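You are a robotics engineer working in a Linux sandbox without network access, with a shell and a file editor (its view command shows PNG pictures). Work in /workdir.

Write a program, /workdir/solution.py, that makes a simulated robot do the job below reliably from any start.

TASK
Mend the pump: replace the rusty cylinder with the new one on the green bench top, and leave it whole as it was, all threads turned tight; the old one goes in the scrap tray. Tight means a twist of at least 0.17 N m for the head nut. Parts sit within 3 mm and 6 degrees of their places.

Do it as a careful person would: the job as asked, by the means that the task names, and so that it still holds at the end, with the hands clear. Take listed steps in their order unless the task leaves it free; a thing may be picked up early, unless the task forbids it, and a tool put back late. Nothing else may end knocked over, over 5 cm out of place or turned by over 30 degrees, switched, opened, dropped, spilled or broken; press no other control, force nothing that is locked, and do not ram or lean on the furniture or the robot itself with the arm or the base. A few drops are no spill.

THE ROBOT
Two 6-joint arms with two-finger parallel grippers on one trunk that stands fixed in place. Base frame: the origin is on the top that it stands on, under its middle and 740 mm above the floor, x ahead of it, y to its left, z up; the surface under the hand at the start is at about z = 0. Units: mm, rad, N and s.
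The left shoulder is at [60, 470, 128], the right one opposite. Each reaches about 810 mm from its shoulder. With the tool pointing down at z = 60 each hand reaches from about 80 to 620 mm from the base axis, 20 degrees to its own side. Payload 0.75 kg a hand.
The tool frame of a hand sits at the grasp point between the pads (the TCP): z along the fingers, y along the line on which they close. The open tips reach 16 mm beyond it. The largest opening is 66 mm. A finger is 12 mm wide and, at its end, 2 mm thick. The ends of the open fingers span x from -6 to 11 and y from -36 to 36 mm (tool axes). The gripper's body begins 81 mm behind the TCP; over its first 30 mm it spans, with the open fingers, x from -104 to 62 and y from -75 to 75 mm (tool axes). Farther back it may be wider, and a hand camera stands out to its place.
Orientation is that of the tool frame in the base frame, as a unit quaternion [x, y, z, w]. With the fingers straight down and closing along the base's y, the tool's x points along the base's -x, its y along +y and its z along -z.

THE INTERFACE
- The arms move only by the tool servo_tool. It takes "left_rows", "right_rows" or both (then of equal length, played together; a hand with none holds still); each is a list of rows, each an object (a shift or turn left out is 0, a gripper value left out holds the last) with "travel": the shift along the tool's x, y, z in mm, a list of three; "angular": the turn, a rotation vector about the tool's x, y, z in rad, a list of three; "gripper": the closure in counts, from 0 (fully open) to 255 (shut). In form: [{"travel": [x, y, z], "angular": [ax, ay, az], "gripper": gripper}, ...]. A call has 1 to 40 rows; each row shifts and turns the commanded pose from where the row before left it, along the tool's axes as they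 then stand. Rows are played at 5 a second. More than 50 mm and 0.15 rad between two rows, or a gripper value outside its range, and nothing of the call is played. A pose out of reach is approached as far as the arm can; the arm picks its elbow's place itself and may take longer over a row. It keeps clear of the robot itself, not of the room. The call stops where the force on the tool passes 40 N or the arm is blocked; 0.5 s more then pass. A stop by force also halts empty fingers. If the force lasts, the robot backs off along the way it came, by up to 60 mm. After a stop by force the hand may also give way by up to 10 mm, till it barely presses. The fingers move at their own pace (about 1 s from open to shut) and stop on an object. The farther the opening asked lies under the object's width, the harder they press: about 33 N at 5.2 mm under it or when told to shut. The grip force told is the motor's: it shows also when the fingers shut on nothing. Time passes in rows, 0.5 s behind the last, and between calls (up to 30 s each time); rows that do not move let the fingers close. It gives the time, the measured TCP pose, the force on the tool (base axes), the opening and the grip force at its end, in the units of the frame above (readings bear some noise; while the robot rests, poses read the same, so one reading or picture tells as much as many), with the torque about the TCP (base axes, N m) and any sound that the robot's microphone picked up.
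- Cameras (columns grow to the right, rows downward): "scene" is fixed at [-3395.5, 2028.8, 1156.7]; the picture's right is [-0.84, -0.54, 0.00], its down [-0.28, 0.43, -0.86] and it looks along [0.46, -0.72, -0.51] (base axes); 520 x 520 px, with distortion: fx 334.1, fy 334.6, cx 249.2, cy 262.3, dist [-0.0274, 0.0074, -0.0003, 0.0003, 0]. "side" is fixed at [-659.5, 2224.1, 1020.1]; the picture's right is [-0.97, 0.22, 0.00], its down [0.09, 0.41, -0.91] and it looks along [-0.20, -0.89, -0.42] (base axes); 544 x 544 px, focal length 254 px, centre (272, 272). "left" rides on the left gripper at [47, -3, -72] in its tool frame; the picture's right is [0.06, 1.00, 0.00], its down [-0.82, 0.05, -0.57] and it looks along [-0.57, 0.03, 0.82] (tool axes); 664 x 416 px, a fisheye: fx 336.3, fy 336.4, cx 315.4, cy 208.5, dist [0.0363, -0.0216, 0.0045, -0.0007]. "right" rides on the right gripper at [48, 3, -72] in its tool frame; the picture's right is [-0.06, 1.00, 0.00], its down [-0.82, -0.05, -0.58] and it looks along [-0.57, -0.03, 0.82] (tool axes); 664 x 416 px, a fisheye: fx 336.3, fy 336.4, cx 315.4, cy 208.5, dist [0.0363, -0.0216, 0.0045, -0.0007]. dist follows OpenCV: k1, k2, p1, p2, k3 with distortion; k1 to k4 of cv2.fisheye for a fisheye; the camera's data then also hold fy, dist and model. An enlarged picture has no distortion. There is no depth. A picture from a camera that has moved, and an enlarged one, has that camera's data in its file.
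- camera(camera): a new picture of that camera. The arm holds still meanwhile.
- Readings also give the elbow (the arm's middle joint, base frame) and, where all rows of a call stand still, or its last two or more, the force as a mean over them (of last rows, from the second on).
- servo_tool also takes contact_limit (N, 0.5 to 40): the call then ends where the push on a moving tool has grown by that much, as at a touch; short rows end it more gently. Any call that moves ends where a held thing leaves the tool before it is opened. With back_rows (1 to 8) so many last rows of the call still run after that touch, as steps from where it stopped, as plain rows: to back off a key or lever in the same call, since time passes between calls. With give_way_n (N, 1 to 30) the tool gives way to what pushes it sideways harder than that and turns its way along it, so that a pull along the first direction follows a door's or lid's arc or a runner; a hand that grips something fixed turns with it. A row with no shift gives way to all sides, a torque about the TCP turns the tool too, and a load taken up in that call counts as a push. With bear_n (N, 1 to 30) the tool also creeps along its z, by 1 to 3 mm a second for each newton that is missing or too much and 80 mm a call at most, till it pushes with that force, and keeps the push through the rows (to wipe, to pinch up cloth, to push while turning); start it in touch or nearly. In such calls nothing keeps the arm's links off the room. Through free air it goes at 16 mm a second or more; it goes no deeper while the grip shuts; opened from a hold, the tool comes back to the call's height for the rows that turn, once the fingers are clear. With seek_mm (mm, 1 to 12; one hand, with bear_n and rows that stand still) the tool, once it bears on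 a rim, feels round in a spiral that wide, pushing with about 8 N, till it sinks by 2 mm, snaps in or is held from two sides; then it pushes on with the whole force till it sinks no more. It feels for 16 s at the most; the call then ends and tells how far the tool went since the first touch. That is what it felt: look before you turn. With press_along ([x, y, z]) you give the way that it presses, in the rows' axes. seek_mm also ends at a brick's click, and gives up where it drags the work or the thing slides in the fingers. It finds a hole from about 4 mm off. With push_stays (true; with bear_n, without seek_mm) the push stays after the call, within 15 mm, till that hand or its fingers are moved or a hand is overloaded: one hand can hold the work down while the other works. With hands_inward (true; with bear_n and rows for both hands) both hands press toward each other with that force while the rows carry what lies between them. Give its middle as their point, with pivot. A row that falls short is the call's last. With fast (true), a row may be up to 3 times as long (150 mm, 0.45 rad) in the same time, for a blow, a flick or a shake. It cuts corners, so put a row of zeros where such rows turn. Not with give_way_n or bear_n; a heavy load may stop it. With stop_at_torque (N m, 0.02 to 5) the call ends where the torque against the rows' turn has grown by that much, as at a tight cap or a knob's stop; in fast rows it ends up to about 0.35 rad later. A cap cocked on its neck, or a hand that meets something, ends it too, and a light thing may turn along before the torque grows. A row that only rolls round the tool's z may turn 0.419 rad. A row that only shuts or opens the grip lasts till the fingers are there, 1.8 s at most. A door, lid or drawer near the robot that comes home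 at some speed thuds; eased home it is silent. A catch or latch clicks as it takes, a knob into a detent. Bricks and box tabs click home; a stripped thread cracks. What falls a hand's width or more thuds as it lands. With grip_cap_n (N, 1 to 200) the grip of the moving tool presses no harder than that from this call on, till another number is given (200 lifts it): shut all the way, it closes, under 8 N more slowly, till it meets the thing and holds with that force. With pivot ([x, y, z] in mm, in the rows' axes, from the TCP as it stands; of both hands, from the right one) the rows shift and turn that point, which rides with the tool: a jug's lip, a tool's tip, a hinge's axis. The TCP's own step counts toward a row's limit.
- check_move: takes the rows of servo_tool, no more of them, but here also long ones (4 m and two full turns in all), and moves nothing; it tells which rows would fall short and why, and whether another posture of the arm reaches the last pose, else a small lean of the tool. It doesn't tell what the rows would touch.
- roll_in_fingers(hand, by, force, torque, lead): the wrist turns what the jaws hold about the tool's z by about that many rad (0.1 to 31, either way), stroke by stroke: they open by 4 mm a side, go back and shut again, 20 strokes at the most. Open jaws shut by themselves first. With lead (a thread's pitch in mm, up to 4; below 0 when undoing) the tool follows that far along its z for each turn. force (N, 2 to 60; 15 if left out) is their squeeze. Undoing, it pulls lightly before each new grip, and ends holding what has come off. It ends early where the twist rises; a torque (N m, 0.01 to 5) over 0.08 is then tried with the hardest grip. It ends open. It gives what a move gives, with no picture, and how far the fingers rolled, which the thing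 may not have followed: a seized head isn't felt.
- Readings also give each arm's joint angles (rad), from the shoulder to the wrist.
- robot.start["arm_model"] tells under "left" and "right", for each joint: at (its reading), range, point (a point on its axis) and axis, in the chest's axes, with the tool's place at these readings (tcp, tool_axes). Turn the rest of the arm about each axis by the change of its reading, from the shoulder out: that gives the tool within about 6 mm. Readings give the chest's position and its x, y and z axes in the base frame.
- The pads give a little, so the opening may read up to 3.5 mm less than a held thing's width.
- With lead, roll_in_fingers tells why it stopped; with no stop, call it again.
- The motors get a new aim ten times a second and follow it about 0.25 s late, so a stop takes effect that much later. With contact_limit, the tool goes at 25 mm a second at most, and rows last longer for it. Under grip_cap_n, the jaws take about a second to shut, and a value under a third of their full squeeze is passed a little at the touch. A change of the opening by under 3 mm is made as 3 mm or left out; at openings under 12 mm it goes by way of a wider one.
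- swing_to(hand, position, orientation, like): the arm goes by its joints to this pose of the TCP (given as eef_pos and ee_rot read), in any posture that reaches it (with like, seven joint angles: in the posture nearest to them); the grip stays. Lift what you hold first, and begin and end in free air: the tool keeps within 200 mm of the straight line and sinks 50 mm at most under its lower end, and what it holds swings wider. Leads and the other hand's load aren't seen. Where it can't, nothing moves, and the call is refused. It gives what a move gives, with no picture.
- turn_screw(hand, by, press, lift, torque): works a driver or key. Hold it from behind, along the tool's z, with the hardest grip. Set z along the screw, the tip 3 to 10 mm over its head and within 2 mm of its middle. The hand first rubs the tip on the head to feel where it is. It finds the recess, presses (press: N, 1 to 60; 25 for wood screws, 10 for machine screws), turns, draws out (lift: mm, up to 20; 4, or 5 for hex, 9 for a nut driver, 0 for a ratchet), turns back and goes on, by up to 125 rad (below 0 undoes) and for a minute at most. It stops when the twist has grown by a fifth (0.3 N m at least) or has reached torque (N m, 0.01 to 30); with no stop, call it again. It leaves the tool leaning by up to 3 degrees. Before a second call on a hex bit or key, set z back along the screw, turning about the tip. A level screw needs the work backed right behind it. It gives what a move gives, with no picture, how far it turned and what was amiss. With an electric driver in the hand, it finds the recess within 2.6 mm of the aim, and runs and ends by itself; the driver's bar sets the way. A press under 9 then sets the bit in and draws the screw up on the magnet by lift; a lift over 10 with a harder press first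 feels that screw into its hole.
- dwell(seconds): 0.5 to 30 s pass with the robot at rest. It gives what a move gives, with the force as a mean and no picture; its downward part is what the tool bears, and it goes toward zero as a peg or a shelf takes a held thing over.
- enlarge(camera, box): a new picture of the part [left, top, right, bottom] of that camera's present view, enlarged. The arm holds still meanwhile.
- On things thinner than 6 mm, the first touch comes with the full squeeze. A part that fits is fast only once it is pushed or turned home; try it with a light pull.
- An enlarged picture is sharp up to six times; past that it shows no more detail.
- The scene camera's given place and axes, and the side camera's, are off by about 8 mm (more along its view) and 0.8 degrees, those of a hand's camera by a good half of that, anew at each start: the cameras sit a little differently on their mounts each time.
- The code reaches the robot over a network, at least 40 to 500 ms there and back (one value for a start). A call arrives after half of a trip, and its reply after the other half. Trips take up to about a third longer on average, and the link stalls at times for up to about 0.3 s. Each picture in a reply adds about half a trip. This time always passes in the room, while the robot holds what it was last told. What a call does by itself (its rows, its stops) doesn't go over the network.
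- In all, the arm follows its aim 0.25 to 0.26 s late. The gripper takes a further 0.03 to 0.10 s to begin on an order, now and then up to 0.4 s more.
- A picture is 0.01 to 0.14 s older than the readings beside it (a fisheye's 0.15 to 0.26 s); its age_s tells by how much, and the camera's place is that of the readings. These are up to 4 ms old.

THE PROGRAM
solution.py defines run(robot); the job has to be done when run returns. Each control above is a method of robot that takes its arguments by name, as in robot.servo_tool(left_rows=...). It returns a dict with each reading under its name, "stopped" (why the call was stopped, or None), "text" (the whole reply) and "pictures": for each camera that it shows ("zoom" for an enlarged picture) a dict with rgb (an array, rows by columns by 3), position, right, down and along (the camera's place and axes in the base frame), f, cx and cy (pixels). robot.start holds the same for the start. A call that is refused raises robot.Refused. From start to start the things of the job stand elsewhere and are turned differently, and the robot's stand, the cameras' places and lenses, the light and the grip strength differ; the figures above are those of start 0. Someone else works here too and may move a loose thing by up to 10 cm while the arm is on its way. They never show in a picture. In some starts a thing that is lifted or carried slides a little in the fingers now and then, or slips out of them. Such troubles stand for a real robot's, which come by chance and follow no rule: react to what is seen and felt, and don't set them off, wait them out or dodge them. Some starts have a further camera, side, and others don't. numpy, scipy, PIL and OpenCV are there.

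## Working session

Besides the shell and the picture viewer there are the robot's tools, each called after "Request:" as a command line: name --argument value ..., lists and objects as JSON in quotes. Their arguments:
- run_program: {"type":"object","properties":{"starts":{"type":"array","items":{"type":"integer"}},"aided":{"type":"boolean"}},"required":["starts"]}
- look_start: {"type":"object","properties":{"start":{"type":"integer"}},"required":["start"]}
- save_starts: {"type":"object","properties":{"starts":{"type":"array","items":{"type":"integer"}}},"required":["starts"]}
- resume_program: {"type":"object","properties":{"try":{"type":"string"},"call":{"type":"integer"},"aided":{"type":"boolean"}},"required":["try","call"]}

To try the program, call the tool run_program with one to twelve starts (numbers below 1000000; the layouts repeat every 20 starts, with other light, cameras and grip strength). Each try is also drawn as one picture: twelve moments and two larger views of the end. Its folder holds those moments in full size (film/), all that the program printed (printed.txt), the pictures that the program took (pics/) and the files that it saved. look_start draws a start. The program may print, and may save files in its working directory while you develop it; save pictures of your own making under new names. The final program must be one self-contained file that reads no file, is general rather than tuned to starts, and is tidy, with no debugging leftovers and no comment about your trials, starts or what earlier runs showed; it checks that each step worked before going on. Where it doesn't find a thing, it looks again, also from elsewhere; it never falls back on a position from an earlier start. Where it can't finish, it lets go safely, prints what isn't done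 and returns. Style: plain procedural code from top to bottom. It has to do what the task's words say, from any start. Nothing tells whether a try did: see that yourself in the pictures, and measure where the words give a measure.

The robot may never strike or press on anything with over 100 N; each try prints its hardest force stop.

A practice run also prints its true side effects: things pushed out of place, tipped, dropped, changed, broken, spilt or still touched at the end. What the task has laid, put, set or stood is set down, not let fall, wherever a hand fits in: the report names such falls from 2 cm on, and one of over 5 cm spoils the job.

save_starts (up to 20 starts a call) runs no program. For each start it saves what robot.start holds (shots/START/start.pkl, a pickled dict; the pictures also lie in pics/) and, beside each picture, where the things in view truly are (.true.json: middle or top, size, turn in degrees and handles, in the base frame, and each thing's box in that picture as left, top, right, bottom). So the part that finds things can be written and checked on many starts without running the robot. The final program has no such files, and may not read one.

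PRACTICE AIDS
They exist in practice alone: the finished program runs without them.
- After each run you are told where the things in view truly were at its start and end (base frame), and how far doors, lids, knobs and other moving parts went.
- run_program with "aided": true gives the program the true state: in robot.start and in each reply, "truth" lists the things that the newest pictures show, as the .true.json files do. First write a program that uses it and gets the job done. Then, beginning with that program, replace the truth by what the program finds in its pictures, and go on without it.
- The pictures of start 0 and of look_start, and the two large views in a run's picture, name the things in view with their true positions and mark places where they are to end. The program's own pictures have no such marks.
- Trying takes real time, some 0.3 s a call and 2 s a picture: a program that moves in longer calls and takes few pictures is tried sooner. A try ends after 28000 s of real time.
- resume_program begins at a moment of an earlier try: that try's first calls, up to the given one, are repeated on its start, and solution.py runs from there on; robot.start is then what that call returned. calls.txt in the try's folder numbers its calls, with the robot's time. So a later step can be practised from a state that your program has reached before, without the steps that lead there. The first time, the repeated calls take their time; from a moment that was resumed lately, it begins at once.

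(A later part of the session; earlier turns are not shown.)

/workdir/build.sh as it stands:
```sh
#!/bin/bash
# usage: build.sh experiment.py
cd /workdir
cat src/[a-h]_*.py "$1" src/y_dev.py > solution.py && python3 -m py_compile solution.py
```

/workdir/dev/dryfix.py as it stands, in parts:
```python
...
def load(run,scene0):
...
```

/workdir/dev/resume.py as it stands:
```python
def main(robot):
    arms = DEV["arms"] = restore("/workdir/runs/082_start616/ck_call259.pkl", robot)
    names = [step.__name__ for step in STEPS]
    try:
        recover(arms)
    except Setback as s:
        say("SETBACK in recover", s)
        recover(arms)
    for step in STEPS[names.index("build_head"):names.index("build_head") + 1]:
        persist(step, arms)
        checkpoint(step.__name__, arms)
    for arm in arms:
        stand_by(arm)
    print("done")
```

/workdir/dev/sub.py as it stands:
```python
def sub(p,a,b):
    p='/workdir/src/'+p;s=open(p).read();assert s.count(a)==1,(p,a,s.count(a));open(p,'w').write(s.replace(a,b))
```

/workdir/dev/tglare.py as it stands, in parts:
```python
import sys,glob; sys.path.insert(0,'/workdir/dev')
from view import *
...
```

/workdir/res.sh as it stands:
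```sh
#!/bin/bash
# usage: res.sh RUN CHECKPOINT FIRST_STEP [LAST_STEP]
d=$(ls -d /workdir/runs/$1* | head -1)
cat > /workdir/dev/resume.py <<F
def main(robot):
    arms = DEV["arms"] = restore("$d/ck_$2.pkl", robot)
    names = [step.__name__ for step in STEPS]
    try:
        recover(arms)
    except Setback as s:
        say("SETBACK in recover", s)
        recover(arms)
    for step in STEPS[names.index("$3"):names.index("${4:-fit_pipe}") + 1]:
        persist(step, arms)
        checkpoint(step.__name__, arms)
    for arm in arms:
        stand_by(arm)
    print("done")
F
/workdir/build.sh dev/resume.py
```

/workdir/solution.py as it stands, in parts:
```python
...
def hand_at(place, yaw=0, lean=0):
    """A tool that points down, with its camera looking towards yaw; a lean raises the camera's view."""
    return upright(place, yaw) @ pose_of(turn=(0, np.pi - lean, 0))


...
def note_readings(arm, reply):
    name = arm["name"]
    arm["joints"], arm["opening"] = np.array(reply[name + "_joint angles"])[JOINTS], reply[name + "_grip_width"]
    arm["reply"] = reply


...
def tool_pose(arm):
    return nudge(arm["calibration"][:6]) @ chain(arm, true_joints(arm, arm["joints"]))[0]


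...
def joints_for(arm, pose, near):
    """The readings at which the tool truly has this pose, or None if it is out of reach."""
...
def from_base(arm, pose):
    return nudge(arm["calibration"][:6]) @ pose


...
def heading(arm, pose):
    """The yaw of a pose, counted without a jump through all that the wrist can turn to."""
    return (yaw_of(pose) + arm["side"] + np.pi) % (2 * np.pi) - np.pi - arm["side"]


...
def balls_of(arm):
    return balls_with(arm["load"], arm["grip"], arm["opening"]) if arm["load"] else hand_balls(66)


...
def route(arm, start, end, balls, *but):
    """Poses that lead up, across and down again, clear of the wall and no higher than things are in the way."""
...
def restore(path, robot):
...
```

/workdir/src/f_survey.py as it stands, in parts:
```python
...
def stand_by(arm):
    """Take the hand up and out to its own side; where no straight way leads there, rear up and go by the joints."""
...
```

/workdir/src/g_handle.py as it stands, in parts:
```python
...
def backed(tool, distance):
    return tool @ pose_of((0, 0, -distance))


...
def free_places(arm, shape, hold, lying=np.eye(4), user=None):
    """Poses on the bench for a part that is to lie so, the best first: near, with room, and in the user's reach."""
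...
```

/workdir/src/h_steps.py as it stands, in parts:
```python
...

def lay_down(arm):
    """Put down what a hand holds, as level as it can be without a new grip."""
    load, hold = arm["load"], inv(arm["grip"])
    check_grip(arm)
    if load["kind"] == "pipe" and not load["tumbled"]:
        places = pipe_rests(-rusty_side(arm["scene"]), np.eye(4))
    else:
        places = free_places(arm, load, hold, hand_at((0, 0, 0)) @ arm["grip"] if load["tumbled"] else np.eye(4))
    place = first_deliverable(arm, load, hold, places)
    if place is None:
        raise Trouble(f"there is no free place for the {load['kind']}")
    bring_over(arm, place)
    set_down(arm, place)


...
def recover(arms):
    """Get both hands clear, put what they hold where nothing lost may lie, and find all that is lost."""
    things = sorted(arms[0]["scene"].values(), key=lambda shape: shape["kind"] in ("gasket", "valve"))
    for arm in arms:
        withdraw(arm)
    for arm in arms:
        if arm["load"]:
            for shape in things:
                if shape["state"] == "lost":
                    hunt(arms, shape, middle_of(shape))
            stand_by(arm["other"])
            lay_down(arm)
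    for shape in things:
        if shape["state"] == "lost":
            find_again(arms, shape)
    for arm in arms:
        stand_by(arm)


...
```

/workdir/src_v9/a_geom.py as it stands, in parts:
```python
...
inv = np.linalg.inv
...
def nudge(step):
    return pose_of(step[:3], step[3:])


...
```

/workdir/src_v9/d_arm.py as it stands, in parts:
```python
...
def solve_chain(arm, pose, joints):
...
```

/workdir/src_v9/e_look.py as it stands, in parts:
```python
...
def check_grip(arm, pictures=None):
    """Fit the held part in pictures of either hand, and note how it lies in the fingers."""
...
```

```bash
cd /workdir; cat > /tmp/d628.py <<'E'
import sys,glob,pickle,os,time
exec(open('/workdir/solution.py').read())
class R:
    class Refused(Exception): pass
    def check_move(self,**k): return {"text":""}
arms=restore('/workdir/runs/084_start628/ck_call149.pkl',R())
L=pickle.load(open('/workdir/runs/084_start628/log.pkl','rb'))
arm=arms[0]
for e in L:
    if e['kind']=='call' and 149<=e['call']<=167:
        print(e['call'],e['name'],e['reply'].get('left_joint angles'),e['reply'].get('left_eef_pos'))
        if e['call']==165: rep=e['reply']
print(arm['range'])
note_readings(arm,rep); arm['aim']=arm['joints']
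print(tool_pose(arm).round(2), heading(arm,tool_pose(arm)))
pose = from_base(arm, hand_at((230, arm["side"] * 340, 320), -arm["side"] * 0.6))
way=route(arm,tool_pose(arm),pose,balls_of(arm))
j=arm['joints']
for w in way:
    jj=joints_for(arm,w,j)
    print(w[:3,3].round(),jj)
    if jj is not None: j=jj
E
python3 /tmp/d628.py
```

```text
149 servo_tool [1.805, -0.037, 0.0, 2.257, -0.007, 0.888, 2.313] [-7.5, 183.3, 49.2]
150 servo_tool [0.632, -0.426, 0.0, 1.682, 0.045, 1.845, -0.009] [235.3, 331.1, 319.1]
151 check_move None None
152 servo_tool [1.216, 0.164, 0.0, 1.293, 0.117, 1.559, 2.234] [187.8, 58.1, 251.3]
153 camera None None
154 check_move None None
155 servo_tool [0.661, -0.199, 0.0, 1.874, 0.178, 1.765, -2.787] [227.3, 296.0, 214.7]
156 servo_tool [0.677, -0.187, 0.0, 1.876, 0.101, 1.803, -3.019] [228.3, 308.9, 212.1]
157 camera None None
158 check_move None None
159 servo_tool [0.991, -0.154, 0.0, 1.676, 0.084, 1.56, 1.812] [223.3, 189.3, 249.7]
160 servo_tool [1.021, -0.171, 0.0, 1.682, 0.087, 1.466, 2.555] [222.9, 171.5, 255.4]
161 camera None None
162 check_move None None
163 servo_tool [1.253, 0.663, 0.0, 0.675, -0.129, 2.143, 2.723] [223.5, 43.1, 209.4]
164 camera None None
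165 camera None None
166 servo_tool [0.628, -0.44, 0.0, 1.698, 0.045, 1.836, -0.012] [233.6, 333.0, 317.8]
167 camera None None
[[-3.05  3.05]
 [-1.82  1.22]
 [ 0.03  3.11]
 [-3.05  3.05]
 [-1.83  2.2 ]
 [-3.05  3.05]]Traceback (most recent call last):
  File "/tmp/d628.py", line 14, in <module>
    note_readings(arm,rep); arm['aim']=arm['joints']
    ~~~~~~~~~~~~~^^^^^^^^^
  File "<string>", line 565, in note_readings
KeyError: 'left_joint angles'
```

```bash
cd /workdir; sed -i "s/if e\['call'\]==165/if e['call']==163/" /tmp/d628.py; python3 /tmp/d628.py | tail -32
```

```text
167 camera None None
[[-3.05  3.05]
 [-1.82  1.22]
 [ 0.03  3.11]
 [-3.05  3.05]
 [-1.83  2.2 ]
 [-3.05  3.05]]
[[  0.    -1.     0.    55.84]
 [ -0.92  -0.     0.39  21.75]
 [ -0.39  -0.    -0.92 218.59]
 [  0.     0.     0.     1.  ]] 1.5710370793749258
[ 56.  22. 219.] [ 1.25  0.66  0.68 -0.13  2.14  2.72]
[ 56.  37. 224.] [ 1.26  0.55  0.85 -0.16  2.04  2.61]
[ 57.  52. 229.] [ 1.26  0.45  1.   -0.18  1.96  2.5 ]
[ 57.  67. 234.] [ 1.26  0.36  1.12 -0.2   1.89  2.39]
[ 58.  82. 240.] [ 1.25  0.27  1.22 -0.21  1.83  2.28]
[ 58.  97. 245.] [ 1.24  0.19  1.31 -0.22  1.78  2.16]
[ 59. 112. 250.] [ 1.23  0.11  1.39 -0.22  1.73  2.04]
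[ 60. 127. 256.] [ 1.21  0.04  1.46 -0.21  1.7   1.92]
[ 60. 142. 261.] [ 1.19 -0.03  1.52 -0.2   1.67  1.78]
[ 61. 158. 266.] [ 1.17 -0.09  1.57 -0.19  1.64  1.64]
[ 61. 173. 272.] [ 1.13 -0.15  1.61 -0.17  1.63  1.5 ]
[ 62. 188. 277.] [ 1.1  -0.2   1.65 -0.14  1.62  1.35]
[ 62. 203. 282.] [ 1.05 -0.25  1.67 -0.12  1.63  1.19]
[ 63. 218. 288.] [ 1.   -0.29  1.69 -0.09  1.64  1.03]
[ 63. 233. 293.] [ 0.95 -0.33  1.7  -0.06  1.66  0.86]
[ 64. 248. 298.] [ 0.89 -0.36  1.71 -0.03  1.69  0.69]
[ 64. 263. 303.] [ 0.83 -0.38  1.71 -0.01  1.72  0.52]
[ 65. 278. 309.] [ 0.77 -0.4   1.7   0.01  1.76  0.35]
[ 65. 293. 314.] [ 0.71 -0.41  1.69  0.02  1.8   0.18]
[ 66. 308. 319.] [ 0.65 -0.42  1.68  0.03  1.84  0.01]
[ 66. 308. 319.] [ 0.65 -0.42  1.68  0.03  1.84  0.01]
```

```bash
cd /workdir; cp -r src src_v10; cat > /tmp/e.py <<'E'
import sys; sys.path.insert(0,'/workdir/dev')
from sub import sub
sub('h_steps.py','''            stand_by(arm["other"])
            lay_down(arm)
''','''            lay_down(arm)
''')
sub('h_steps.py','''    load, hold = arm["load"], inv(arm["grip"])
    check_grip(arm)
    if load["kind"] == "pipe"''','''    stand_by(arm["other"])
    stand_by(arm)
    check_grip(arm)
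    load, hold = arm["load"], inv(arm["grip"])
    if load["kind"] == "pipe"''')
E
python3 /tmp/e.py; grep -n "def lay_down" -A18 src/h_steps.py; grep -n "def clear_hand" -A18 src/h_steps.py
cat >> /tmp/d628.py <<'E'
load=arm['load']; load['pose']=tool_pose(arm)@arm['grip']; hold=inv(arm['grip'])
start=backed(load['pose']@hold,30)
print('start',joints_for(arm,start,arm['joints']), solve_chain(arm, inv(nudge(arm["calibration"][:6])) @ start, arm['joints']))
print(len(free_places(arm,load,hold)))
E
python3 /tmp/d628.py | tail -2
```

```text
338:def lay_down(arm):
339-    """Put down what a hand holds, as level as it can be without a new grip."""
340-    stand_by(arm["other"])
341-    stand_by(arm)
342-    check_grip(arm)
343-    load, hold = arm["load"], inv(arm["grip"])
344-    if load["kind"] == "pipe" and not load["tumbled"]:
345-        places = pipe_rests(-rusty_side(arm["scene"]), np.eye(4))
346-    else:
347-        places = free_places(arm, load, hold, hand_at((0, 0, 0)) @ arm["grip"] if load["tumbled"] else np.eye(4))
348-    place = first_deliverable(arm, load, hold, places)
349-    if place is None:
350-        raise Trouble(f"there is no free place for the {load['kind']}")
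351-    bring_over(arm, place)
352-    set_down(arm, place)
353-
354-
355-def find_again(arms, shape):
356-    """Search for a lost thing; a gasket or a valve may be hidden by the part that fell with it."""
442:def clear_hand(arm):
443-    """Take a hand away from the work; what it still holds goes to a free place, or else down until it touches."""
444-    for attempt in range(3):
445-        try:
446-            withdraw(arm)
447-            if arm["load"] and attempt == 0:
448-                lay_down(arm)
449-            elif arm["load"]:
450-                rows = rows_through(arm, joint_path(arm, [shifted(tool_pose(arm), z=-300)], 10) or [])
451-                note_readings(arm, arm["robot"].servo_tool(**{arm["name"] + "_rows": rows[:40]}, contact_limit=12))
452-                arm["aim"] = arm["joints"]
453-                let_go(arm)
454-            return withdraw(arm)
455-        except Exception as error:
456-            print(f"The {arm['name']} hand is not yet clear: {error}.")
457-
458-
459-def run(robot):
460-    arms = new_arms(robot)
start None None
1992
```

```bash
cd /workdir; ./res.sh 084_start628 call149 strip_head build_head
```

```text
(no output)
```

Request:
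resume_program --try "084_start628" --call 149

```text
start 628: the program ran to its end; ended at 832 s after 275 calls; force stops 0; side effects: none; picture: runs/085_start628/film.png
truly, at the start (base frame, mm): cylinder middle [206.0, -213.0, 25.0], turned 109.0 degrees; valve plate middle [175.0, 125.0, 154.0], turned -90.0 degrees; head gasket middle [175.0, 125.0, 160.0], turned -90.0 degrees; head cover middle [175.0, 125.0, 176.0], turned -90.0 degrees; cylinder middle [175.0, -65.0, 125.0], turned -90.0 degrees; valve plate middle [175.0, -65.0, 154.0], turned -90.0 degrees; head gasket middle [175.0, -65.0, 160.0], turned -90.0 degrees; head cover middle [175.0, -65.0, 175.0], turned -90.0 degrees; copper pipe middle [175.0, 30.0, 203.0], turned -90.0 degrees; head nut middle [136.0, 125.0, 194.0], turned -90.0 degrees; head nut middle [214.0, 125.0, 194.0], turned -90.0 degrees; head nut middle [214.0, -65.0, 194.0], turned -90.0 degrees; rusty cylinder middle [175.0, 125.0, 125.0], turned -90.0 degrees; pump scrap top [300.0, 250.0, 4.0], turned -70.0 degrees; scrap tray middle [300.0, 250.0, 13.0], turned -70.0 degrees; leaflet middle [400.0, -229.0, 133.0], turned -90.0 degrees
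truly, at the end (base frame, mm): cylinder middle [175.0, 125.0, 125.0], turned 85.0 degrees; valve plate middle [176.0, 125.0, 154.0], turned -90.0 degrees; head gasket middle [175.0, 125.0, 160.0], turned -90.0 degrees; head cover middle [175.0, 124.0, 176.0], turned -90.0 degrees; cylinder middle [175.0, -65.0, 125.0], turned -90.0 degrees; valve plate middle [175.0, -65.0, 154.0], turned -90.0 degrees; head gasket middle [175.0, -65.0, 160.0], turned -90.0 degrees; head cover middle [175.0, -65.0, 175.0], turned -90.0 degrees; copper pipe middle [174.0, -65.0, 189.0], turned -180.0 degrees; head nut middle [328.0, 99.0, 10.0], turned -178.0 degrees; head nut middle [387.0, 114.0, 10.0], turned 63.0 degrees; head nut middle [136.0, -65.0, 194.0], turned -90.0 degrees; head nut middle [214.0, -65.0, 194.0], turned -90.0 degrees; rusty cylinder middle [300.0, 250.0, 29.0], turned -90.0 degrees; pump scrap top [300.0, 250.0, 4.0], turned -70.0 degrees; leaflet middle [400.0, -229.0, 133.0], turned -90.0 degrees
Setback: the gasket does not sit right.
done
```

```bash
cd /workdir; grep -vE "truth|locate" runs/085_start628/dev.txt | cut -c1-170 | head -110
```

```text
[13 p4]   guess gasket 4 0.79 0.49 [-176.  164.    3.] 0
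[17 p5] closely gasket 1 0.69 0.44 [-176.  164.    3.] 0
[17 p5]   guess gasket 4 0.78 0.49 [-176.  164.    3.] 0
[17 p5]   guess gasket 4 0.82 0.40 [-176.  165.    3.] 179
[17 p5]   guess gasket 4 0.57 0.36 [-179.  167.   -0.] 2
[17 p5]   guess gasket 4 0.37 0.07 [ 11. 631.  43.] 155
[17 p5]   guess gasket 4 0.36 0.12 [  8. 669.  25.] 29
[17 p5]   guess gasket 4 0.36 0.12 [-10. 662.  29.] 31
[17 p5]   guess gasket 4 0.33 0.21 [-165.  149.   26.] 12
[19 p6]    grip left 0.88 148 cover [0.4 0.  5.5] [0.1 0.  0.2] at [ 60.  311.  296.1] 0.9
[22 p7]    grip left 0.86 145 cover [ 0.  0. -0.] [-0.1  0.  -0. ] at [110.4 383.   31.1] 0.4
[24 p7]    press [-0.1  0.  -0.4] [ 0.1  0.2 -0.1] F [-3.3, 2.6, 14.7] slack [ -1   4   4   1 -11  -1] open 55.7
[28 p8]    spot left 0.89 147 cover [-0.2 -0.7  0.5] [ 0.   0.1 -0.1] at [109.8 384.5  -3.7]
[40 p12]   guess gasket 4 0.90 0.50 [-176.  164.    3.] 0
[49 p15] closely gasket 3 0.77 0.52 [-176.  164.    3.] 0
[49 p15]    found left 
[60 p17] close in plate [ 0.1 -0.1 -0.8] [-0. -0. -0.]
[61 p17] grab plate 55.4
[64 p18]    grip left 0.89 91 plate [-0.1  0.1  0.2] [ 0.5 -0.1 -0. ] at [  0.3  95.  201.7] 0.3
[66 p19]    grip left 0.88 93 plate [0.  0.1 0.1] [-0.1  0.  -0.1] at [ -9.  231.7  38.6] 1.0
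[68 p19]    press [ 1.1 -1.5 -0.3] [-0.3 -0.1 -0.2] F [0.3, -1.2, 1.9] slack [ 2  3  5  0 -3  5] open 55.4
[72 p20]    spot left 0.80 84 plate [-0.7  0.4  0.1] [ 0.1 -0.1 -0.1] at [ -9.6 233.8  -0.2]
[72 p20]    spot left 0.82 59 valve [-0.1 -0.1 -0.4] [-0.  0.  0.] at [ -9.7 233.7  -0.6]
[72 p20] CHECKPOINT strip_head
[79 p22] close in cylinder [ 0.4  0.9 -0.5] [-0.   0.   0.2]
[80 p22] grab cylinder 54.7
[83 p23]    grip left 0.80 86 cylinder [ 0.3  0.1 -0. ] [-0.   0.4  0. ] at [  0.1  95.8 203.3] 0.6
[85 p24]    spot left 0.99 82 tray [0.6 0.2 0.5] [-0.   0.   0.1] at [126.1 219.7   0.5]
[86 p25]    grip left 0.84 91 cylinder [-0.1  0.   0. ] [-0.  -0.1  0. ] at [125.1 218.2  95.1] 1.0
[88 p25]    press [-0.4 -0.2  0.2] [-0.2 -0.1  0.1] F [-1.9, 3.1, 2.2] slack [-1  7  0 -1 -3 -1] open 54.7
[92 p26]    spot left 0.83 90 cylinder [ 0.2 -0.5  0.3] [ 0.  -0.1  0. ] at [125.5 219.2   4.5]
[92 p26] CHECKPOINT scrap_cylinder
[93 p26]   option right 0.5 31 60
[94 p26]   option right 0.6 34 45
[97 p27]    spot right 0.94 98 cylinder [-0.2  0.1 -0.2] [-0. -0. -0.] at [  31.2 -242.5   -0. ]
[99 p28]    spot right 0.92 96 cylinder [ 0.3 -0.2  0.2] [ 0.  0. -0.] at [  31.4 -242.7    0.2]
[103 p28] close in cylinder [-0.5  0.6 -0.4] [-0.1 -0.1  0.1]
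[104 p28] grab cylinder 53.8
[107 p29]    grip right 0.95 93 cylinder [-0.2 -0.1 -0.6] [ 0.1  0.  -0. ] at [  25.1 -249.1   38.6] 0.5
[109 p30]    grip right 0.77 75 cylinder [ 2.9 -0.1  4. ] [ 0.1  2.4 -0.1] at [ -1.6  22.7 200.4] 3.1
[111 p31]    grip right 0.82 80 cylinder [ 0.  0. -0.] [-0.  0.  0.] at [  0.6  20.3 166.8] 0.2
[114 p32]    grip right 0.86 84 cylinder [-0. -0.  0.] [ 0. -0. -0.] at [ -0.7  96.1 141.1] 0.8
[116 p33]    grip right 0.84 81 cylinder [ 0.  0. -0.] [0. 0. 0.] at [ -0.6  95.2 134.1] 0.4
[119 p33]   above [-0.4  1.   0.5] [ 0.2 -0.2  0.2]
[120 p33]    press [-0.6  0.1  0.6] [ 0.  -0.1  0.3] F [0.8, 14.4, 0.8] slack [-1  3  0  1  0  5] open 53.4
[121 p34]    grip right 0.88 86 cylinder [-0. -0.  0.] [-0.  0.  0.] at [  0.7  95.2 128.6] 0.2
[122 p34]    press [0.2 0.9 1.6] [ 0.3 -0.2  0.3] F [0.3, 10.1, 1.3] slack [ 0  3  8  0 -2  8] open 53.4
[126 p35]    spot right 0.86 88 cylinder [0.5 0.4 0.8] [ 0.1 -0.1 -0. ] at [  0.5  95.4 100.8]
[127 p35] CHECKPOINT fit_cylinder
[131 p36]    spot left 0.87 91 plate [ 0.3 -0.4  0.4] [ 0.1 -0.  -0.1] at [ -9.3 233.4   0.3]
[131 p36]    spot left 0.82 59 valve [-0.2 -0.1 -0.2] [-0.  0.  0.] at [ -9.5 233.3   0. ]
[133 p37]    spot left 0.87 94 plate [-0.4  0.5 -1. ] [ 0.2 -0.1  0.1] at [ -9.8 233.9  -0.7]
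[133 p37]    spot left 0.86 62 valve [-0.   0.1 -0.4] [-0.  0.  0.] at [ -9.8 234.   -1.1]
[135 p37] close in plate [ 0.2  0.7 -0.1] [-0.2  0.1 -0.1]
[136 p37] grab plate 55.4
[139 p38]    grip left 0.87 88 plate [0.1 0.2 0.1] [-0.1 -0.2  0.1] at [-10.  234.5  28.6] 0.6
[142 p39]    grip left 0.87 90 plate [ 0.1 -0.1 -0. ] [ 0.1 -0.   0. ] at [  1.5  94.3 210.1] 0.4
[144 p40]    grip left 0.84 85 plate [ 0. -0. -0.] [ 0. -0. -0.] at [  0.6  93.9 198.2] 0.2
[146 p40]   above [-0.3  0.  -0.2] [ 0.1  0.  -0.1]
[147 p40]    press [ 0.4  0.4 -1.5] [ 0.  -0.3  0.3] F [0.9, -0.7, -2.5] slack [-1  1 -3  4  2 -7] open 55.4
[148 p41]    grip left 0.87 87 plate [ 0. -0.  0.] [-0.  0. -0.] at [  0.4  95.3 187.5] 0.2
[149 p41]    press [1.1 0.3 1.6] [-0.2 -0.3  0. ] F [1.4, -0.8, 0.5] slack [ 1  3  5  4 -4  0] open 55.4
[150 p41]    press [1.  0.4 7.9] [-1.1 -0.5  0.1] F [1.3, -2.2, 9.1] slack [ 1 16 10  3 -6  0] open 55.4
[153 p42]    grip left 0.87 87 plate [ 0. -0. -0.] [0.  0.3 0.1] at [ -0.9  96.7 213.9] 0.2
[155 p43]    grip left 0.87 88 plate [ 0.  0. -0.] [ 0. -0. -0.] at [  1.   95.3 199.2] 0.2
[157 p43]   above [ 0.3  0.1 -0.4] [ 0.1  0.  -0. ]
[158 p43]    press [ 0.5 -0.2 -1.1] [-0.1 -0.1 -0. ] F [-0.4, 2.8, -4.1] slack [ 0  1 -1  1  3  1] open 55.4
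[159 p44]    grip left 0.89 90 plate [0. 0. 0.] [-0.1  0.  -0. ] at [  0.5  94.8 187.9] 0.1
[160 p44]    press [ 0.9 -0.4  1.8] [-0.1 -0.2 -0. ] F [3.4, -5.7, 8.1] slack [ 0  0  9  3 -7  0] open 55.4
[161 p44]    press [ 1.  -0.7  7.9] [-1.  -0.5 -0. ] F [1.3, -1.1, 11.2] slack [ 0 12 15  4 -7  0] open 55.4
[164 p45]    grip left 0.89 89 plate [ 0.  -0.  -0.1] [0.  0.4 0. ] at [ -0.1  95.2 212.1] 0.4
[166 p46]    grip left 0.86 87 plate [-0. -0.  0.] [-0. -0.  0.] at [  1.4  94.1 199.1] 0.4
[169 p46]   above [-0.  -0.1  0.3] [ 0.  -0.  -0.1]
[170 p46]    press [-0.1 -0.2 -2.1] [ 0.   0.1 -0.1] F [1.7, -0.3, -1.8] slack [ 0 -2 -2 -1  2  1] open 55.4
[171 p47]    grip left 0.88 89 plate [ 0.  0. -0.] [-0.1  0.  -0. ] at [  0.6  94.8 187. ] 0.2
[172 p47]    press [-0.2 -0.5 -0.8] [-0.   0.1 -0.1] F [1.5, -3.6, 0.9] slack [ 0 -1  2 -2  0  1] open 55.4
[173 p47]    press [-0.6  0.5 -1.7] [ 0.1  0.1 -0.1] F [0.9, -1.0, -0.3] slack [ 0  1 -3 -1  1  1] open 55.4
[174 p47]    press [-0.4 -1.1  0.4] [-0.3 -0.  -0.1] F [3.2, -5.0, 10.8] slack [-1  2  9 -1 -6  0] open 55.4
[178 p48]    spot left 0.98 94 plate [ 0.6 -0.7  0.6] [-0.   0.  -0.1] at [  0.6  94.3 150.6]
[178 p48]    spot left 0.82 59 valve [ 0.1  0.  -0.9] [-0.  0.  0.] at [  0.7  94.3 149.7]
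[181 p49]    spot left 0.90 62 gasket [ 0.1  0.6 -0.9] [-0.   0.  -0.2] at [-175.7  164.4   -0.4]
[183 p50]    spot left 0.94 67 gasket [-0.3  0.2 -0.3] [-0.   0.1  0.2] at [-176.   164.5   -0.7]
[186 p50] close in gasket [-0.5  0.2  1.2] [-0.1  0.   0.2]
[187 p50] grab gasket 57.9
[190 p51]    grip left 0.87 62 gasket [-0.1  0.1 -0.4] [-0.2  0.1 -0.2] at [-175.9  165.6   29. ] 0.2
[193 p52]    grip left 0.85 61 gasket [-0.  -0.1 -0. ] [-0.1  0.3  0. ] at [  1.6  94.7 213.5] 0.5
[195 p53]    grip left 0.78 56 gasket [-0.5  0.5  1.5] [-0.1 -1.7  0.1] at [  0.9  96.  195. ] 1.3
[197 p53]   above [ 0.1  0.4 -0.3] [ 0.1 -0.1  0.1]
[198 p53]    press [ 0.2 -0.4 -0.7] [ 0.1 -0.1  0. ] F [1.4, -4.3, 3.3] slack [-1 -2  4  1 -3 -1] open 57.9
[199 p54]    grip left 0.89 62 gasket [-0.  -0.1 -0.1] [-0.3 -0.2 -0.1] at [ -0.7  94.5 188.2] 0.5
[200 p54]    press [ 0.1 -0.  -1.1] [ 0.   0.1 -0.1] F [1.3, -3.9, 1.0] slack [ 1 -1  1 -2 -1  4] open 57.9
[201 p54]    press [-0.6  0.4 -1.4] [ 0.1 -0.1  0.1] F [-1.1, -0.1, -2.2] slack [-2  1 -3  2  1 -4] open 57.9
[202 p54]    press [-0.2 -0.1 -0.6] [-0.3 -0.2  0.1] F [0.6, -1.5, 3.9] slack [-1  5  2  2 -1 -4] open 57.9
[206 p55]    spot left 0.88 57 gasket [ 0.2 -0.1 -3. ] [-0.  -0.  -0.1] at [  0.2  94.9 155. ]
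[206 p55] SETBACK build_head the gasket does not sit right
[206 p55] CHECKPOINT call206
[210 p56]    spot left 0.80 51 gasket [-0.   0.3 -0.1] [-0. -0. -0.] at [  0.2  95.2 154.9]
[212 p57]    spot left 0.83 52 gasket [ 0.4 -0.6  0.1] [-0.   0.   0.1] at [  0.6  94.6 154.9]
[215 p57] close in gasket [-0.2  0.6  0.2] [-0.1  0.1  0. ]
[216 p57] grab gasket 57.9
[219 p58]    grip left 0.79 57 gasket [ 0.1 -0.  -0.5] [-0.   1.  -0.1] at [  0.3  94.  207.2] 1.0
[222 p59]    grip left 0.81 58 gasket [-0. -0.  0.] [-0.1 -0.  -0. ] at [  0.9  95.2 213. ] 0.2
[224 p60]    grip left 0.78 56 gasket [ 0.  0. -0.] [ 0.1 -0.1  0.2] at [  0.4  94.7 199.8] 0.2
[225 p60]   above [ 0.1 -0.4  0.4] [-0.1 -0.1  0. ]
[226 p60]    press [ 1.4  0.  -1.5] [ 0.1 -0.   0.1] F [0.9, -3.6, -0.3] slack [ 3 -2  1  1  0  1] open 57.9
[227 p61]    grip left 0.72 52 gasket [-0.2  0.2  0.6] [ 0.  -0.7 -0.1] at [  1.6  95.2 186.9] 0.8
[228 p61]    press [ 0.7  0.7 -0.6] [-0.  -0.2 -0. ] F [-1.2, 4.3, -3.2] slack [ 1  3 -2  2  1  1] open 57.9
[229 p61]    press [0.8 0.1 0.2] [-0.1 -0.2 -0. ] F [0.9, -3.4, 0.8] slack [ 1  2  2  3 -1  1] open 57.9
[230 p61]    press [ 0.5  0.6 -3.5] [ 0.  -0.  -0.1] F [0.4, -2.2, 0.3] slack [ 1  1 -3  1  1  2] open 57.9
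[234 p62]    spot left 0.88 58 gasket [-0.4 -0.5  0.8] [ 0.  -0.1  0.5] at [ -0.4  94.5 158.8]
```

```bash
cd /workdir; cat final.sh; ./final.sh; wc solution.py; grep -nE "DEV|say\(|trace\(|truth|pickle|open\(" solution.py; python3 -m pyflakes solution.py 2>/dev/null; sed -n 1,360p solution.py
```

```text
#!/bin/bash
# builds the clean solution.py
cd /workdir
cat src/[a-h]_*.py | grep -v '# DEV$' | cat -s > /tmp/final.py
python3 - <<'P'
import re
s="".join(open(f).read() for f in sorted(__import__('glob').glob('/workdir/src/[a-h]_*.py')))
s="".join(l for l in s.splitlines(True) if not l.rstrip().endswith('# DEV'))
s=re.sub(r'\n{4,}','\n\n\n',s).rstrip('\n')+'\n'
open('/workdir/solution.py','w').write(s)
P
python3 -m py_compile solution.py && grep -n "DEV\|say(\|trace(\|truth\|LAST" solution.py; wc -l solution.py; awk 'length>120{n++} END{print n" lines over 120"}' solution.py
2169 solution.py
 lines over 120
  2169  12749 101795 solution.py
"""Replace the rusty cylinder of a twin-head compressor pump with the new one.

All places are in the pump's frame: the origin is on the bench under its middle, x runs along a head's studs, y from
head to head and z up. Units are mm, rad and N. The arms' readings are only rough, so the true pose of a hand comes
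from fitting the edges of the pump's known shape to the pictures of that hand's camera.
"""
import cv2
import numpy as np
from scipy.optimize import least_squares
from scipy.spatial import ConvexHull
from scipy.spatial.transform import Rotation

inv = np.linalg.inv
norm = np.linalg.norm
DICE = np.random.default_rng(0)


class Trouble(Exception):
    """The job cannot go on."""


class Setback(Trouble):
    """A step went wrong in a way that another attempt may mend."""


# ---------------------------------------------------------------- poses

def pose_of(place=(0, 0, 0), turn=(0, 0, 0)):
    pose = np.eye(4)
    pose[:3, :3] = cv2.Rodrigues(np.array(turn, float))[0]
    pose[:3, 3] = place
    return pose


def nudge(step):
    return pose_of(step[:3], step[3:])


def shifted(pose, x=0, y=0, z=0):
    return pose_of((x, y, z)) @ pose


def stepped(pose, step):
    """The pose shifted and turned about its own origin, in the outer axes."""
    new = pose_of(turn=step[3:]) @ pose
    new[:3, 3] = pose[:3, 3] + step[:3]
    return new


def gap(start, end):
    """The step that takes one pose to the other."""
    turn = Rotation.from_matrix(end[:3, :3] @ start[:3, :3].T).as_rotvec()
    return np.r_[end[:3, 3] - start[:3, 3], turn]


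def carry(pose, points):
    """Points in the outer frame; a stack of poses gives a stack of points."""
    return points @ np.swapaxes(pose[..., :3, :3], -1, -2) + (pose[:, None, :3, 3] if pose.ndim > 2 else pose[:3, 3])


def yaw_of(pose):
    return np.arctan2(-pose[0, 1], pose[1, 1])


def tilt_of(pose):
    return np.arccos(np.clip(pose[2, 2], -1, 1))


def upright(place, yaw=0):
    return pose_of(place, (0, 0, yaw))


def hand_at(place, yaw=0, lean=0):
    """A tool that points down, with its camera looking towards yaw; a lean raises the camera's view."""
    return upright(place, yaw) @ pose_of(turn=(0, np.pi - lean, 0))


def grid(*axes):
    """All steps made of the given values of x, y, z and the three turns."""
    return np.stack(np.meshgrid(*axes, indexing="ij"), -1).reshape(-1, 6).astype(float)


def span(half, step):
    return np.arange(-half, half + step / 2, step)


# ---------------------------------------------------------------- shapes
# A thing has edges (points with tangents), rods (round bars, seen by their outline) and convex solids; its sides and
# barrels are further edges and rods, which count only when it may have fallen over. Its state is "fixed" on the pump,
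# "loose", "held", "lost", or "riding" on another part. Of a part are also known the width and the height at which the
# fingertips pinch it, the place and width of holds on its faces or ends, and the turns that leave it looking the same
# (its twins). A "warm" thing is red, rusty or of brass or copper; one that "mirrors" the bench shows only a part of
# its outline.

HEAD_Y, STUD_X, STUD_TOP, PISTON_TOP = 95, 39, 194, 133
CYLINDER_Z, PLATE_Z, GASKET_Z, NUT_Z, PORT_TOP, PIPE_Z = 100, 150, 158, 184, 189, 224
NUT_H, THREAD, PITCH, LEG = 20, 6.3, 1.0, 48
TIP = 16
FORM = ("edges", "rods", "sides", "barrels", "solids", "corners")
ROUND = np.array([upright((0, 0, 0), yaw) for yaw in np.arange(24) * np.pi / 12])
TWOFOLD = ROUND[::12]


def line(start, end, count):
    start, end = np.array(start, float), np.array(end, float)
    points = np.linspace(start, end, count + 2)[1:-1]
    return np.c_[points, np.tile((end - start) / norm(end - start), (count, 1))]


def ring(x, y, z, radius, count):
    angle = np.arange(count) * 2 * np.pi / count
    cos, sin = np.cos(angle), np.sin(angle)
    return np.c_[x + radius * cos, y + radius * sin, z + 0 * cos, -sin, cos, 0 * cos]


def oblong(x, y, z, spacing):
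    corners = [(-x, -y, z), (x, -y, z), (x, y, z), (-x, y, z)]
    return [line(a, b, int(norm(np.subtract(a, b)) / spacing)) for a, b in zip(corners, corners[1:] + corners[:1])]


def block(xs, ys, zs):
    return np.array([(x, y, z) for x in xs for y in ys for z in zs])


def post(x, y, radius, zs):
    return np.vstack([ring(x, y, z, radius, 16)[:, :3] for z in zs])


def uprights(x, y, low, high, count):
    return [line((a, b, low), (a, b, high), count) for a in (-x, x) for b in (-y, y)]


def holes(z):
    return [ring(x, 0, z, 3.95, 16) for x in (-STUD_X, STUD_X)]


def barrel(low, high, radius, count):
    return (0, 0, low), (0, 0, high), radius, count


def thing(kind, pose, edges, solids, rods=(), sides=(), barrels=(), **facts):
    planes = [np.unique(ConvexHull(points).equations.round(5), axis=0) for points in solids]
    return {"kind": kind, "pose": pose, "seat": pose, "state": "loose", "edges": np.vstack(edges), "rods": list(rods),
            "sides": list(sides), "barrels": list(barrels), "solids": planes, "tumbled": False,
            "corners": np.unique(np.vstack(solids), axis=0), "core": solids[0].mean(0), **facts}


def pump_body():
    edges = oblong(65.1, 170.1, 8, 6) + [ring(x, y, 8.5, 3.5, 8) for x in (-55, 55) for y in (-158, 158)]
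    motor = post(0, 52, 45, (-160, 160))[:, [0, 2, 1]]
    solids = [block((-65, 65), (-170, 170), (0, 8)), motor, block((-50, -40), (-40, 40), (30, 72))]
    rods = []
    for y in (-HEAD_Y, HEAD_Y):
        edges += [ring(0, y, PISTON_TOP, 19.5, 28), ring(0, y, 128.2, 22, 28), ring(0, y, 133.3, 3.55, 12)]
        solids += [block((-48, 48), (y - 34, y + 34), (8, CYLINDER_Z)), post(0, y, 20, (116, 132))]
        for x in (-STUD_X, STUD_X):
            edges.append(ring(x, y, STUD_TOP + 0.2, 2, 16))
            solids.append(post(x, y, 2.9, (CYLINDER_Z, STUD_TOP - 0.5)))
            rods.append(((x, y, CYLINDER_Z + 3), (x, y, STUD_TOP), 2.95, 18))
    return thing("body", np.eye(4), edges, solids, rods)


def cylinder_shape(pose):
    edges = [ring(0, 0, 50, 27.55, 48), ring(0, 0, 50, 23.95, 24), ring(0, 0, 48.5, 22.45, 48)]
    sides = [edge * (1, 1, -1, 1, 1, 1) + (0, 0, 50, 0, 0, 0) for edge in edges]
    profile = ((-0.2, 24.2), (-0.2, 27.5), (1.6, 22.6), (48.4, 22.6), (50.2, 24.2), (50.2, 27.5))
    wall = np.stack([ring(0, 0, z, radius, 12)[:, :3] for z, radius in profile], 1)
    solids = [np.vstack(pair) for pair in zip(wall, np.roll(wall, 1, 0))]
    return thing("cylinder", pose, edges, solids, sides=sides, barrels=[barrel(0, 50, 27.55, 12)],
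                 width=54.6, faces=(25, 49.6), pinch=30, middle=25, twins=ROUND, reversible=True)


def plate_shape(pose):
    sides = [*oblong(50, 27.95, 0, 4), *holes(0), *uprights(50, 27.95, 0, 8, 2),
             ring(0, 0, 8, 9.6, 36), ring(0, 0, 0, 5, 12)]
    return thing("plate", pose, oblong(50, 27.95, 8, 4) + holes(8), [block((-50, 50), (-28, 28), (0, 8))], sides=sides,
                 width=55.5, faces=(4, 7), pinch=3, middle=4, twins=TWOFOLD)


def valve_shape(pose):
    """The origin is that of the plate in whose pocket the valve sits."""
    edges = [ring(0, 0, 18.2, 3.95, 24)]
    sides = [ring(0, 0, 18, 7, 16), ring(0, 0, 16, 9, 24), ring(0, 0, 4.4, 8.6, 24)]
    solids = [np.vstack([post(0, 0, 8.8, (4, 16)), post(0, 0, 7, [18])])]
    return thing("valve", pose, edges, solids, sides=sides, barrels=[barrel(5, 16, 9, 5)],
                 width=17.5, faces=(11, 13), pinch=9.5, middle=11, twins=ROUND, warm=True)


def gasket_shape(pose):
    edges = [*oblong(51.15, 29.2, 0, 6), *oblong(27, 21, 4, 4), *holes(4)]
    sides = [*oblong(51.15, 29.2, 4, 6), *oblong(27, 21, 0, 6), *holes(0)]
    solids = [block(xs, ys, (-0.5, 4)) for side in (-1, 1) for xs, ys in (
        ((-51.2, 51.2), (side * 21, side * 29.2)), ((side * 27, side * 51.2), (-29.2, 29.2)))]
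    return thing("gasket", pose, edges, solids, sides=sides, warm=True, reversible=True,
                 width=57.9, faces=(2, 3), ends=(39.1, 23.8), pinch=0, middle=2, twins=TWOFOLD)


def cover_shape(pose):
    """The origin is that of the gasket on which the cover sits."""
    edges = [ring(0, 0, 31.2, 9.6, 24)]
    for side in (-1, 1):
        edges += [line((side * 50, -28, 26), (side * 50, 28, 26), 16), ring(side * STUD_X, 0, 26, 4, 16)]
        for a, b in ((-50, -22.6), (-12.6, 12.6), (22.6, 50)):
            edges.append(line((a, side * 27.95, 26), (b, side * 27.95, 26), 7))
        for x in (12.55, 15.65, 19.55, 22.65):
            edges.append(line((side * x, -28, 26), (side * x, 28, 26), 8))
    sides = [*oblong(50, 27.95, 4, 4), *oblong(24, 19.5, 4, 5), *holes(4), *uprights(50, 27.95, 4, 26, 5)]
    solids = [block((-50, 50), (-28, 28), (4, 26)), post(0, 0, 9.5, (15, 31))]
    return thing("cover", pose, edges, solids, sides=sides,
                 width=55.5, faces=(15, 21.5), pinch=12, middle=15, twins=TWOFOLD)


def nut_shape(pose):
    edges = [ring(0, 0, NUT_H + 0.2, 11.55, 36), ring(0, 0, NUT_H + 0.2, 3.2, 20)]
    sides = [ring(0, 0, 9.8, 11.55, 36), ring(0, 0, 0, 7.5, 24), ring(0, 0, 0, 3.8, 14)]
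    solids = [post(0, 0, 12.3, (10, NUT_H)), post(0, 0, 7.5, (0, 10))]
    return thing("nut", pose, edges, solids, sides=sides, barrels=[barrel(10, NUT_H, 12.2, 5), barrel(0, 10, 7.5, 5)],
                 width=22.6, faces=(10, 19.5), pinch=5, middle=15, twins=ROUND, rough=0.4)


def pipe_shape(pose):
    """The origin is in the middle of the bar, which runs along x; the legs point down."""
    bend = 15
    rods = [((bend - HEAD_Y, 0, 0), (HEAD_Y - bend, 0, 0), 5, 36)]
    edges, solids = [], [post(0, 0, 5.1, np.linspace(-88, 88, 9))[:, [2, 0, 1]]]
    for side in (-1, 1):
        arc = [(side * (HEAD_Y - bend + bend * np.sin(a)), 0, bend * (np.cos(a) - 1)) for a in np.arange(5) * np.pi / 8]
        rods += [(start, end, 5, 2) for start, end in zip(arc, arc[1:])]
        rods.append((arc[-1], (side * HEAD_Y, 0, -LEG), 5, 12))
        edges.append(ring(side * HEAD_Y, 0, -LEG, 5, 12))
        solids.append(post(side * HEAD_Y, 0, 5.1, (-LEG - 0.5, -8)))
    return thing("pipe", pose, edges, solids, rods, width=7.7, pinch=-10, middle=0, twins=TWOFOLD, warm=True)


def tray_shape(pose):
    solids = [block((-60, 60), (-50, 50), (0, 4))]
    for side in (-1, 1):
        solids += [block((side * 57, side * 60), (-50, 50), (0, 25)), block((-60, 60), (side * 47, side * 50), (0, 25))]
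    edges = np.vstack([*oblong(59.9, 49.9, 24.9, 5), *oblong(56.9, 46.9, 24.9, 5), *oblong(59.9, 49.9, 0.5, 8)])
    straight = (np.abs(edges[:, :2]) < (52, 42)).any(1)
    return thing("tray", pose, [edges[straight]], solids, middle=12, twins=TWOFOLD, warm=True, rough=0.5)


def finger_shape(opening, pose):
    edges, solids = [], []
    for side in (-1, 1):
        flip = np.array([1, side, 1])
        out = np.array([0, opening / 2, 0])
        for a, b, count in (((7, -0.1, TIP), (0.5, -0.1, TIP), 8), ((-1.17, -0.1, TIP), (-23.1, 6.07, -45), 30),
                            ((8.65, 2, TIP), (16, 17.53, -20), 16)):
            edges.append(line((a + out) * flip, (b + out) * flip, count))
        blade = [(9.7, -0.8, 17), (-2.2, -0.8, 17), (9.7, 3, 17), (-2.2, 3, 17),
                 (22.5, 5.4, -45), (-24.5, 5.4, -45), (22.5, 30, -45), (-24.5, 30, -45)]
        solids.append((blade + out) * flip)
        solids.append(block((-25, 33), (side * (opening / 2 + 4.5), side * (opening / 2 + 45)), (-80, -42)))
    return thing("fingers", pose, edges, solids)


def stack(base, rider):
    """Make one shape of a part and the one that rides on it; a grip on the lower one lifts both."""
    base["bare"], base["rider"], rider["state"] = {key: base[key] for key in FORM}, rider, "riding"
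    for key in FORM:
        base[key] = base[key] + rider[key] if isinstance(base[key], list) else np.vstack([base[key], rider[key]])


def lose(shape):
    """Note that a thing is no longer where it was thought to be, nor its rider sure to be on it."""
    shape["state"] = "lost"
    if "bare" in shape:
        shape.update(shape.pop("bare"))
        shape["rider"].update(state="lost", pose=shape["pose"])


def come_to_rest(shape, within):
    """Note whether a thing stands upright or has fallen over, and take the plainest of its like poses."""
    pose, down, is_round = shape["pose"], pose_of((0, 0, -shape["middle"])), len(shape["twins"]) == len(ROUND)
    if "reversible" in shape and pose[2, 2] < 0:
        pose = pose @ inv(down) @ pose_of(turn=(np.pi, 0, 0)) @ down
    shape["tumbled"] = tilt_of(pose) > within
    if not shape["tumbled"]:
        pose = upright(middle_of(shape, pose), 0 if is_round else np.arctan2(pose[1, 0], pose[0, 0])) @ down
        pose = shifted(pose, z=-lowest(shape, pose) * (abs(lowest(shape, pose)) < 3.5))
    elif is_round:
        pose = pose @ upright((0, 0, 0), np.arctan2(pose[2, 1], pose[2, 0]))
    shape["pose"] = pose


def whole_pump():
    scene = {"body": pump_body(), "pipe": pipe_shape(upright((0, 0, PIPE_Z), np.pi / 2))}
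    for side in (-1, 1):
        for shape, x, z in ((cylinder_shape, 0, CYLINDER_Z), (plate_shape, 0, PLATE_Z), (valve_shape, 0, PLATE_Z),
                            (gasket_shape, 0, GASKET_Z), (cover_shape, 0, GASKET_Z)):
            part = shape(upright((x, side * HEAD_Y, z)))
            scene[part["kind"], side] = part
        for end in (-1, 1):
            scene["nut", side, end] = {**nut_shape(upright((end * STUD_X, side * HEAD_Y, NUT_Z))), "screwed": True}
    for shape in scene.values():
        shape["state"] = "fixed"
    for side in (-1, 1):
        stack(scene["plate", side], scene["valve", side])
        stack(scene["gasket", side], scene["cover", side])
    return scene


def rusty_side(scene):
    return 1 if "warm" in scene["cylinder", 1] else -1


def present(scene, *but):
    """The things whose places are known."""
    return [shape for shape in scene.values()
            if shape["state"] in ("fixed", "loose") and not any(shape is other for other in but)]


def lowest(shape, pose=None):
    return carry(shape["pose"] if pose is None else pose, shape["corners"])[..., 2].min(-1)


def foremost(shape):
    return carry(shape["pose"], shape["corners"])[:, 0].max()


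def gap_to(shape, points):
    """About how far points lie outside a thing."""
    local = carry(inv(shape["pose"]), points)
    gaps = np.maximum(shape["corners"].min(0) - local, local - shape["corners"].max(0)).max(-1)
    near = gaps < 40
    gaps[near] = np.min([(local[near] @ planes[:, :3].T + planes[:, 3]).max(-1) for planes in shape["solids"]], 0)
    return gaps


def middle_of(shape, pose=None):
    return carry(shape["pose"] if pose is None else pose, np.array([0, 0, shape["middle"]]))


def seated(shape):
    """Whether a part sits in its place on the pump; a cover that sits low has no gasket under it."""
    miss = shape["pose"][:3, 3] - shape["seat"][:3, 3]
    turned = abs(np.sin(yaw_of(shape["pose"]) - yaw_of(shape["seat"]))) > 0.07 and len(shape["twins"]) < len(ROUND)
    sunk = miss[2] < -1.8 and shape["kind"] in ("gasket", "cover")
    return shape["state"] != "lost" and norm(miss) < 3 and tilt_of(shape["pose"]) < 0.06 and not (turned or sunk)


# ---------------------------------------------------------------- seeing

def project(picture, points):
    """Pixels of points that are given in the camera's axes."""
    x, y, z = np.moveaxis(points, -1, 0)
    if picture.get("model") == "fisheye":
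        radius = np.hypot(x, y) + 1e-9
        angle = np.arctan2(radius, z)
        scale = angle * np.polyval([*picture["dist"][::-1], 1], np.minimum(angle, 1.6) ** 2) / radius
    else:
        scale = 1 / np.maximum(z, 1e-3)
    return np.stack([picture["cx"] + picture["f"] * scale * x,
                     picture["cy"] + picture.get("fy", picture["f"]) * scale * y], -1)


def in_view(picture, pixels):
    height, width = picture["rgb"].shape[:2]
```

```bash
cd /workdir; cp solution.py solution_clean_v3.py
```

```text
(no output)
```

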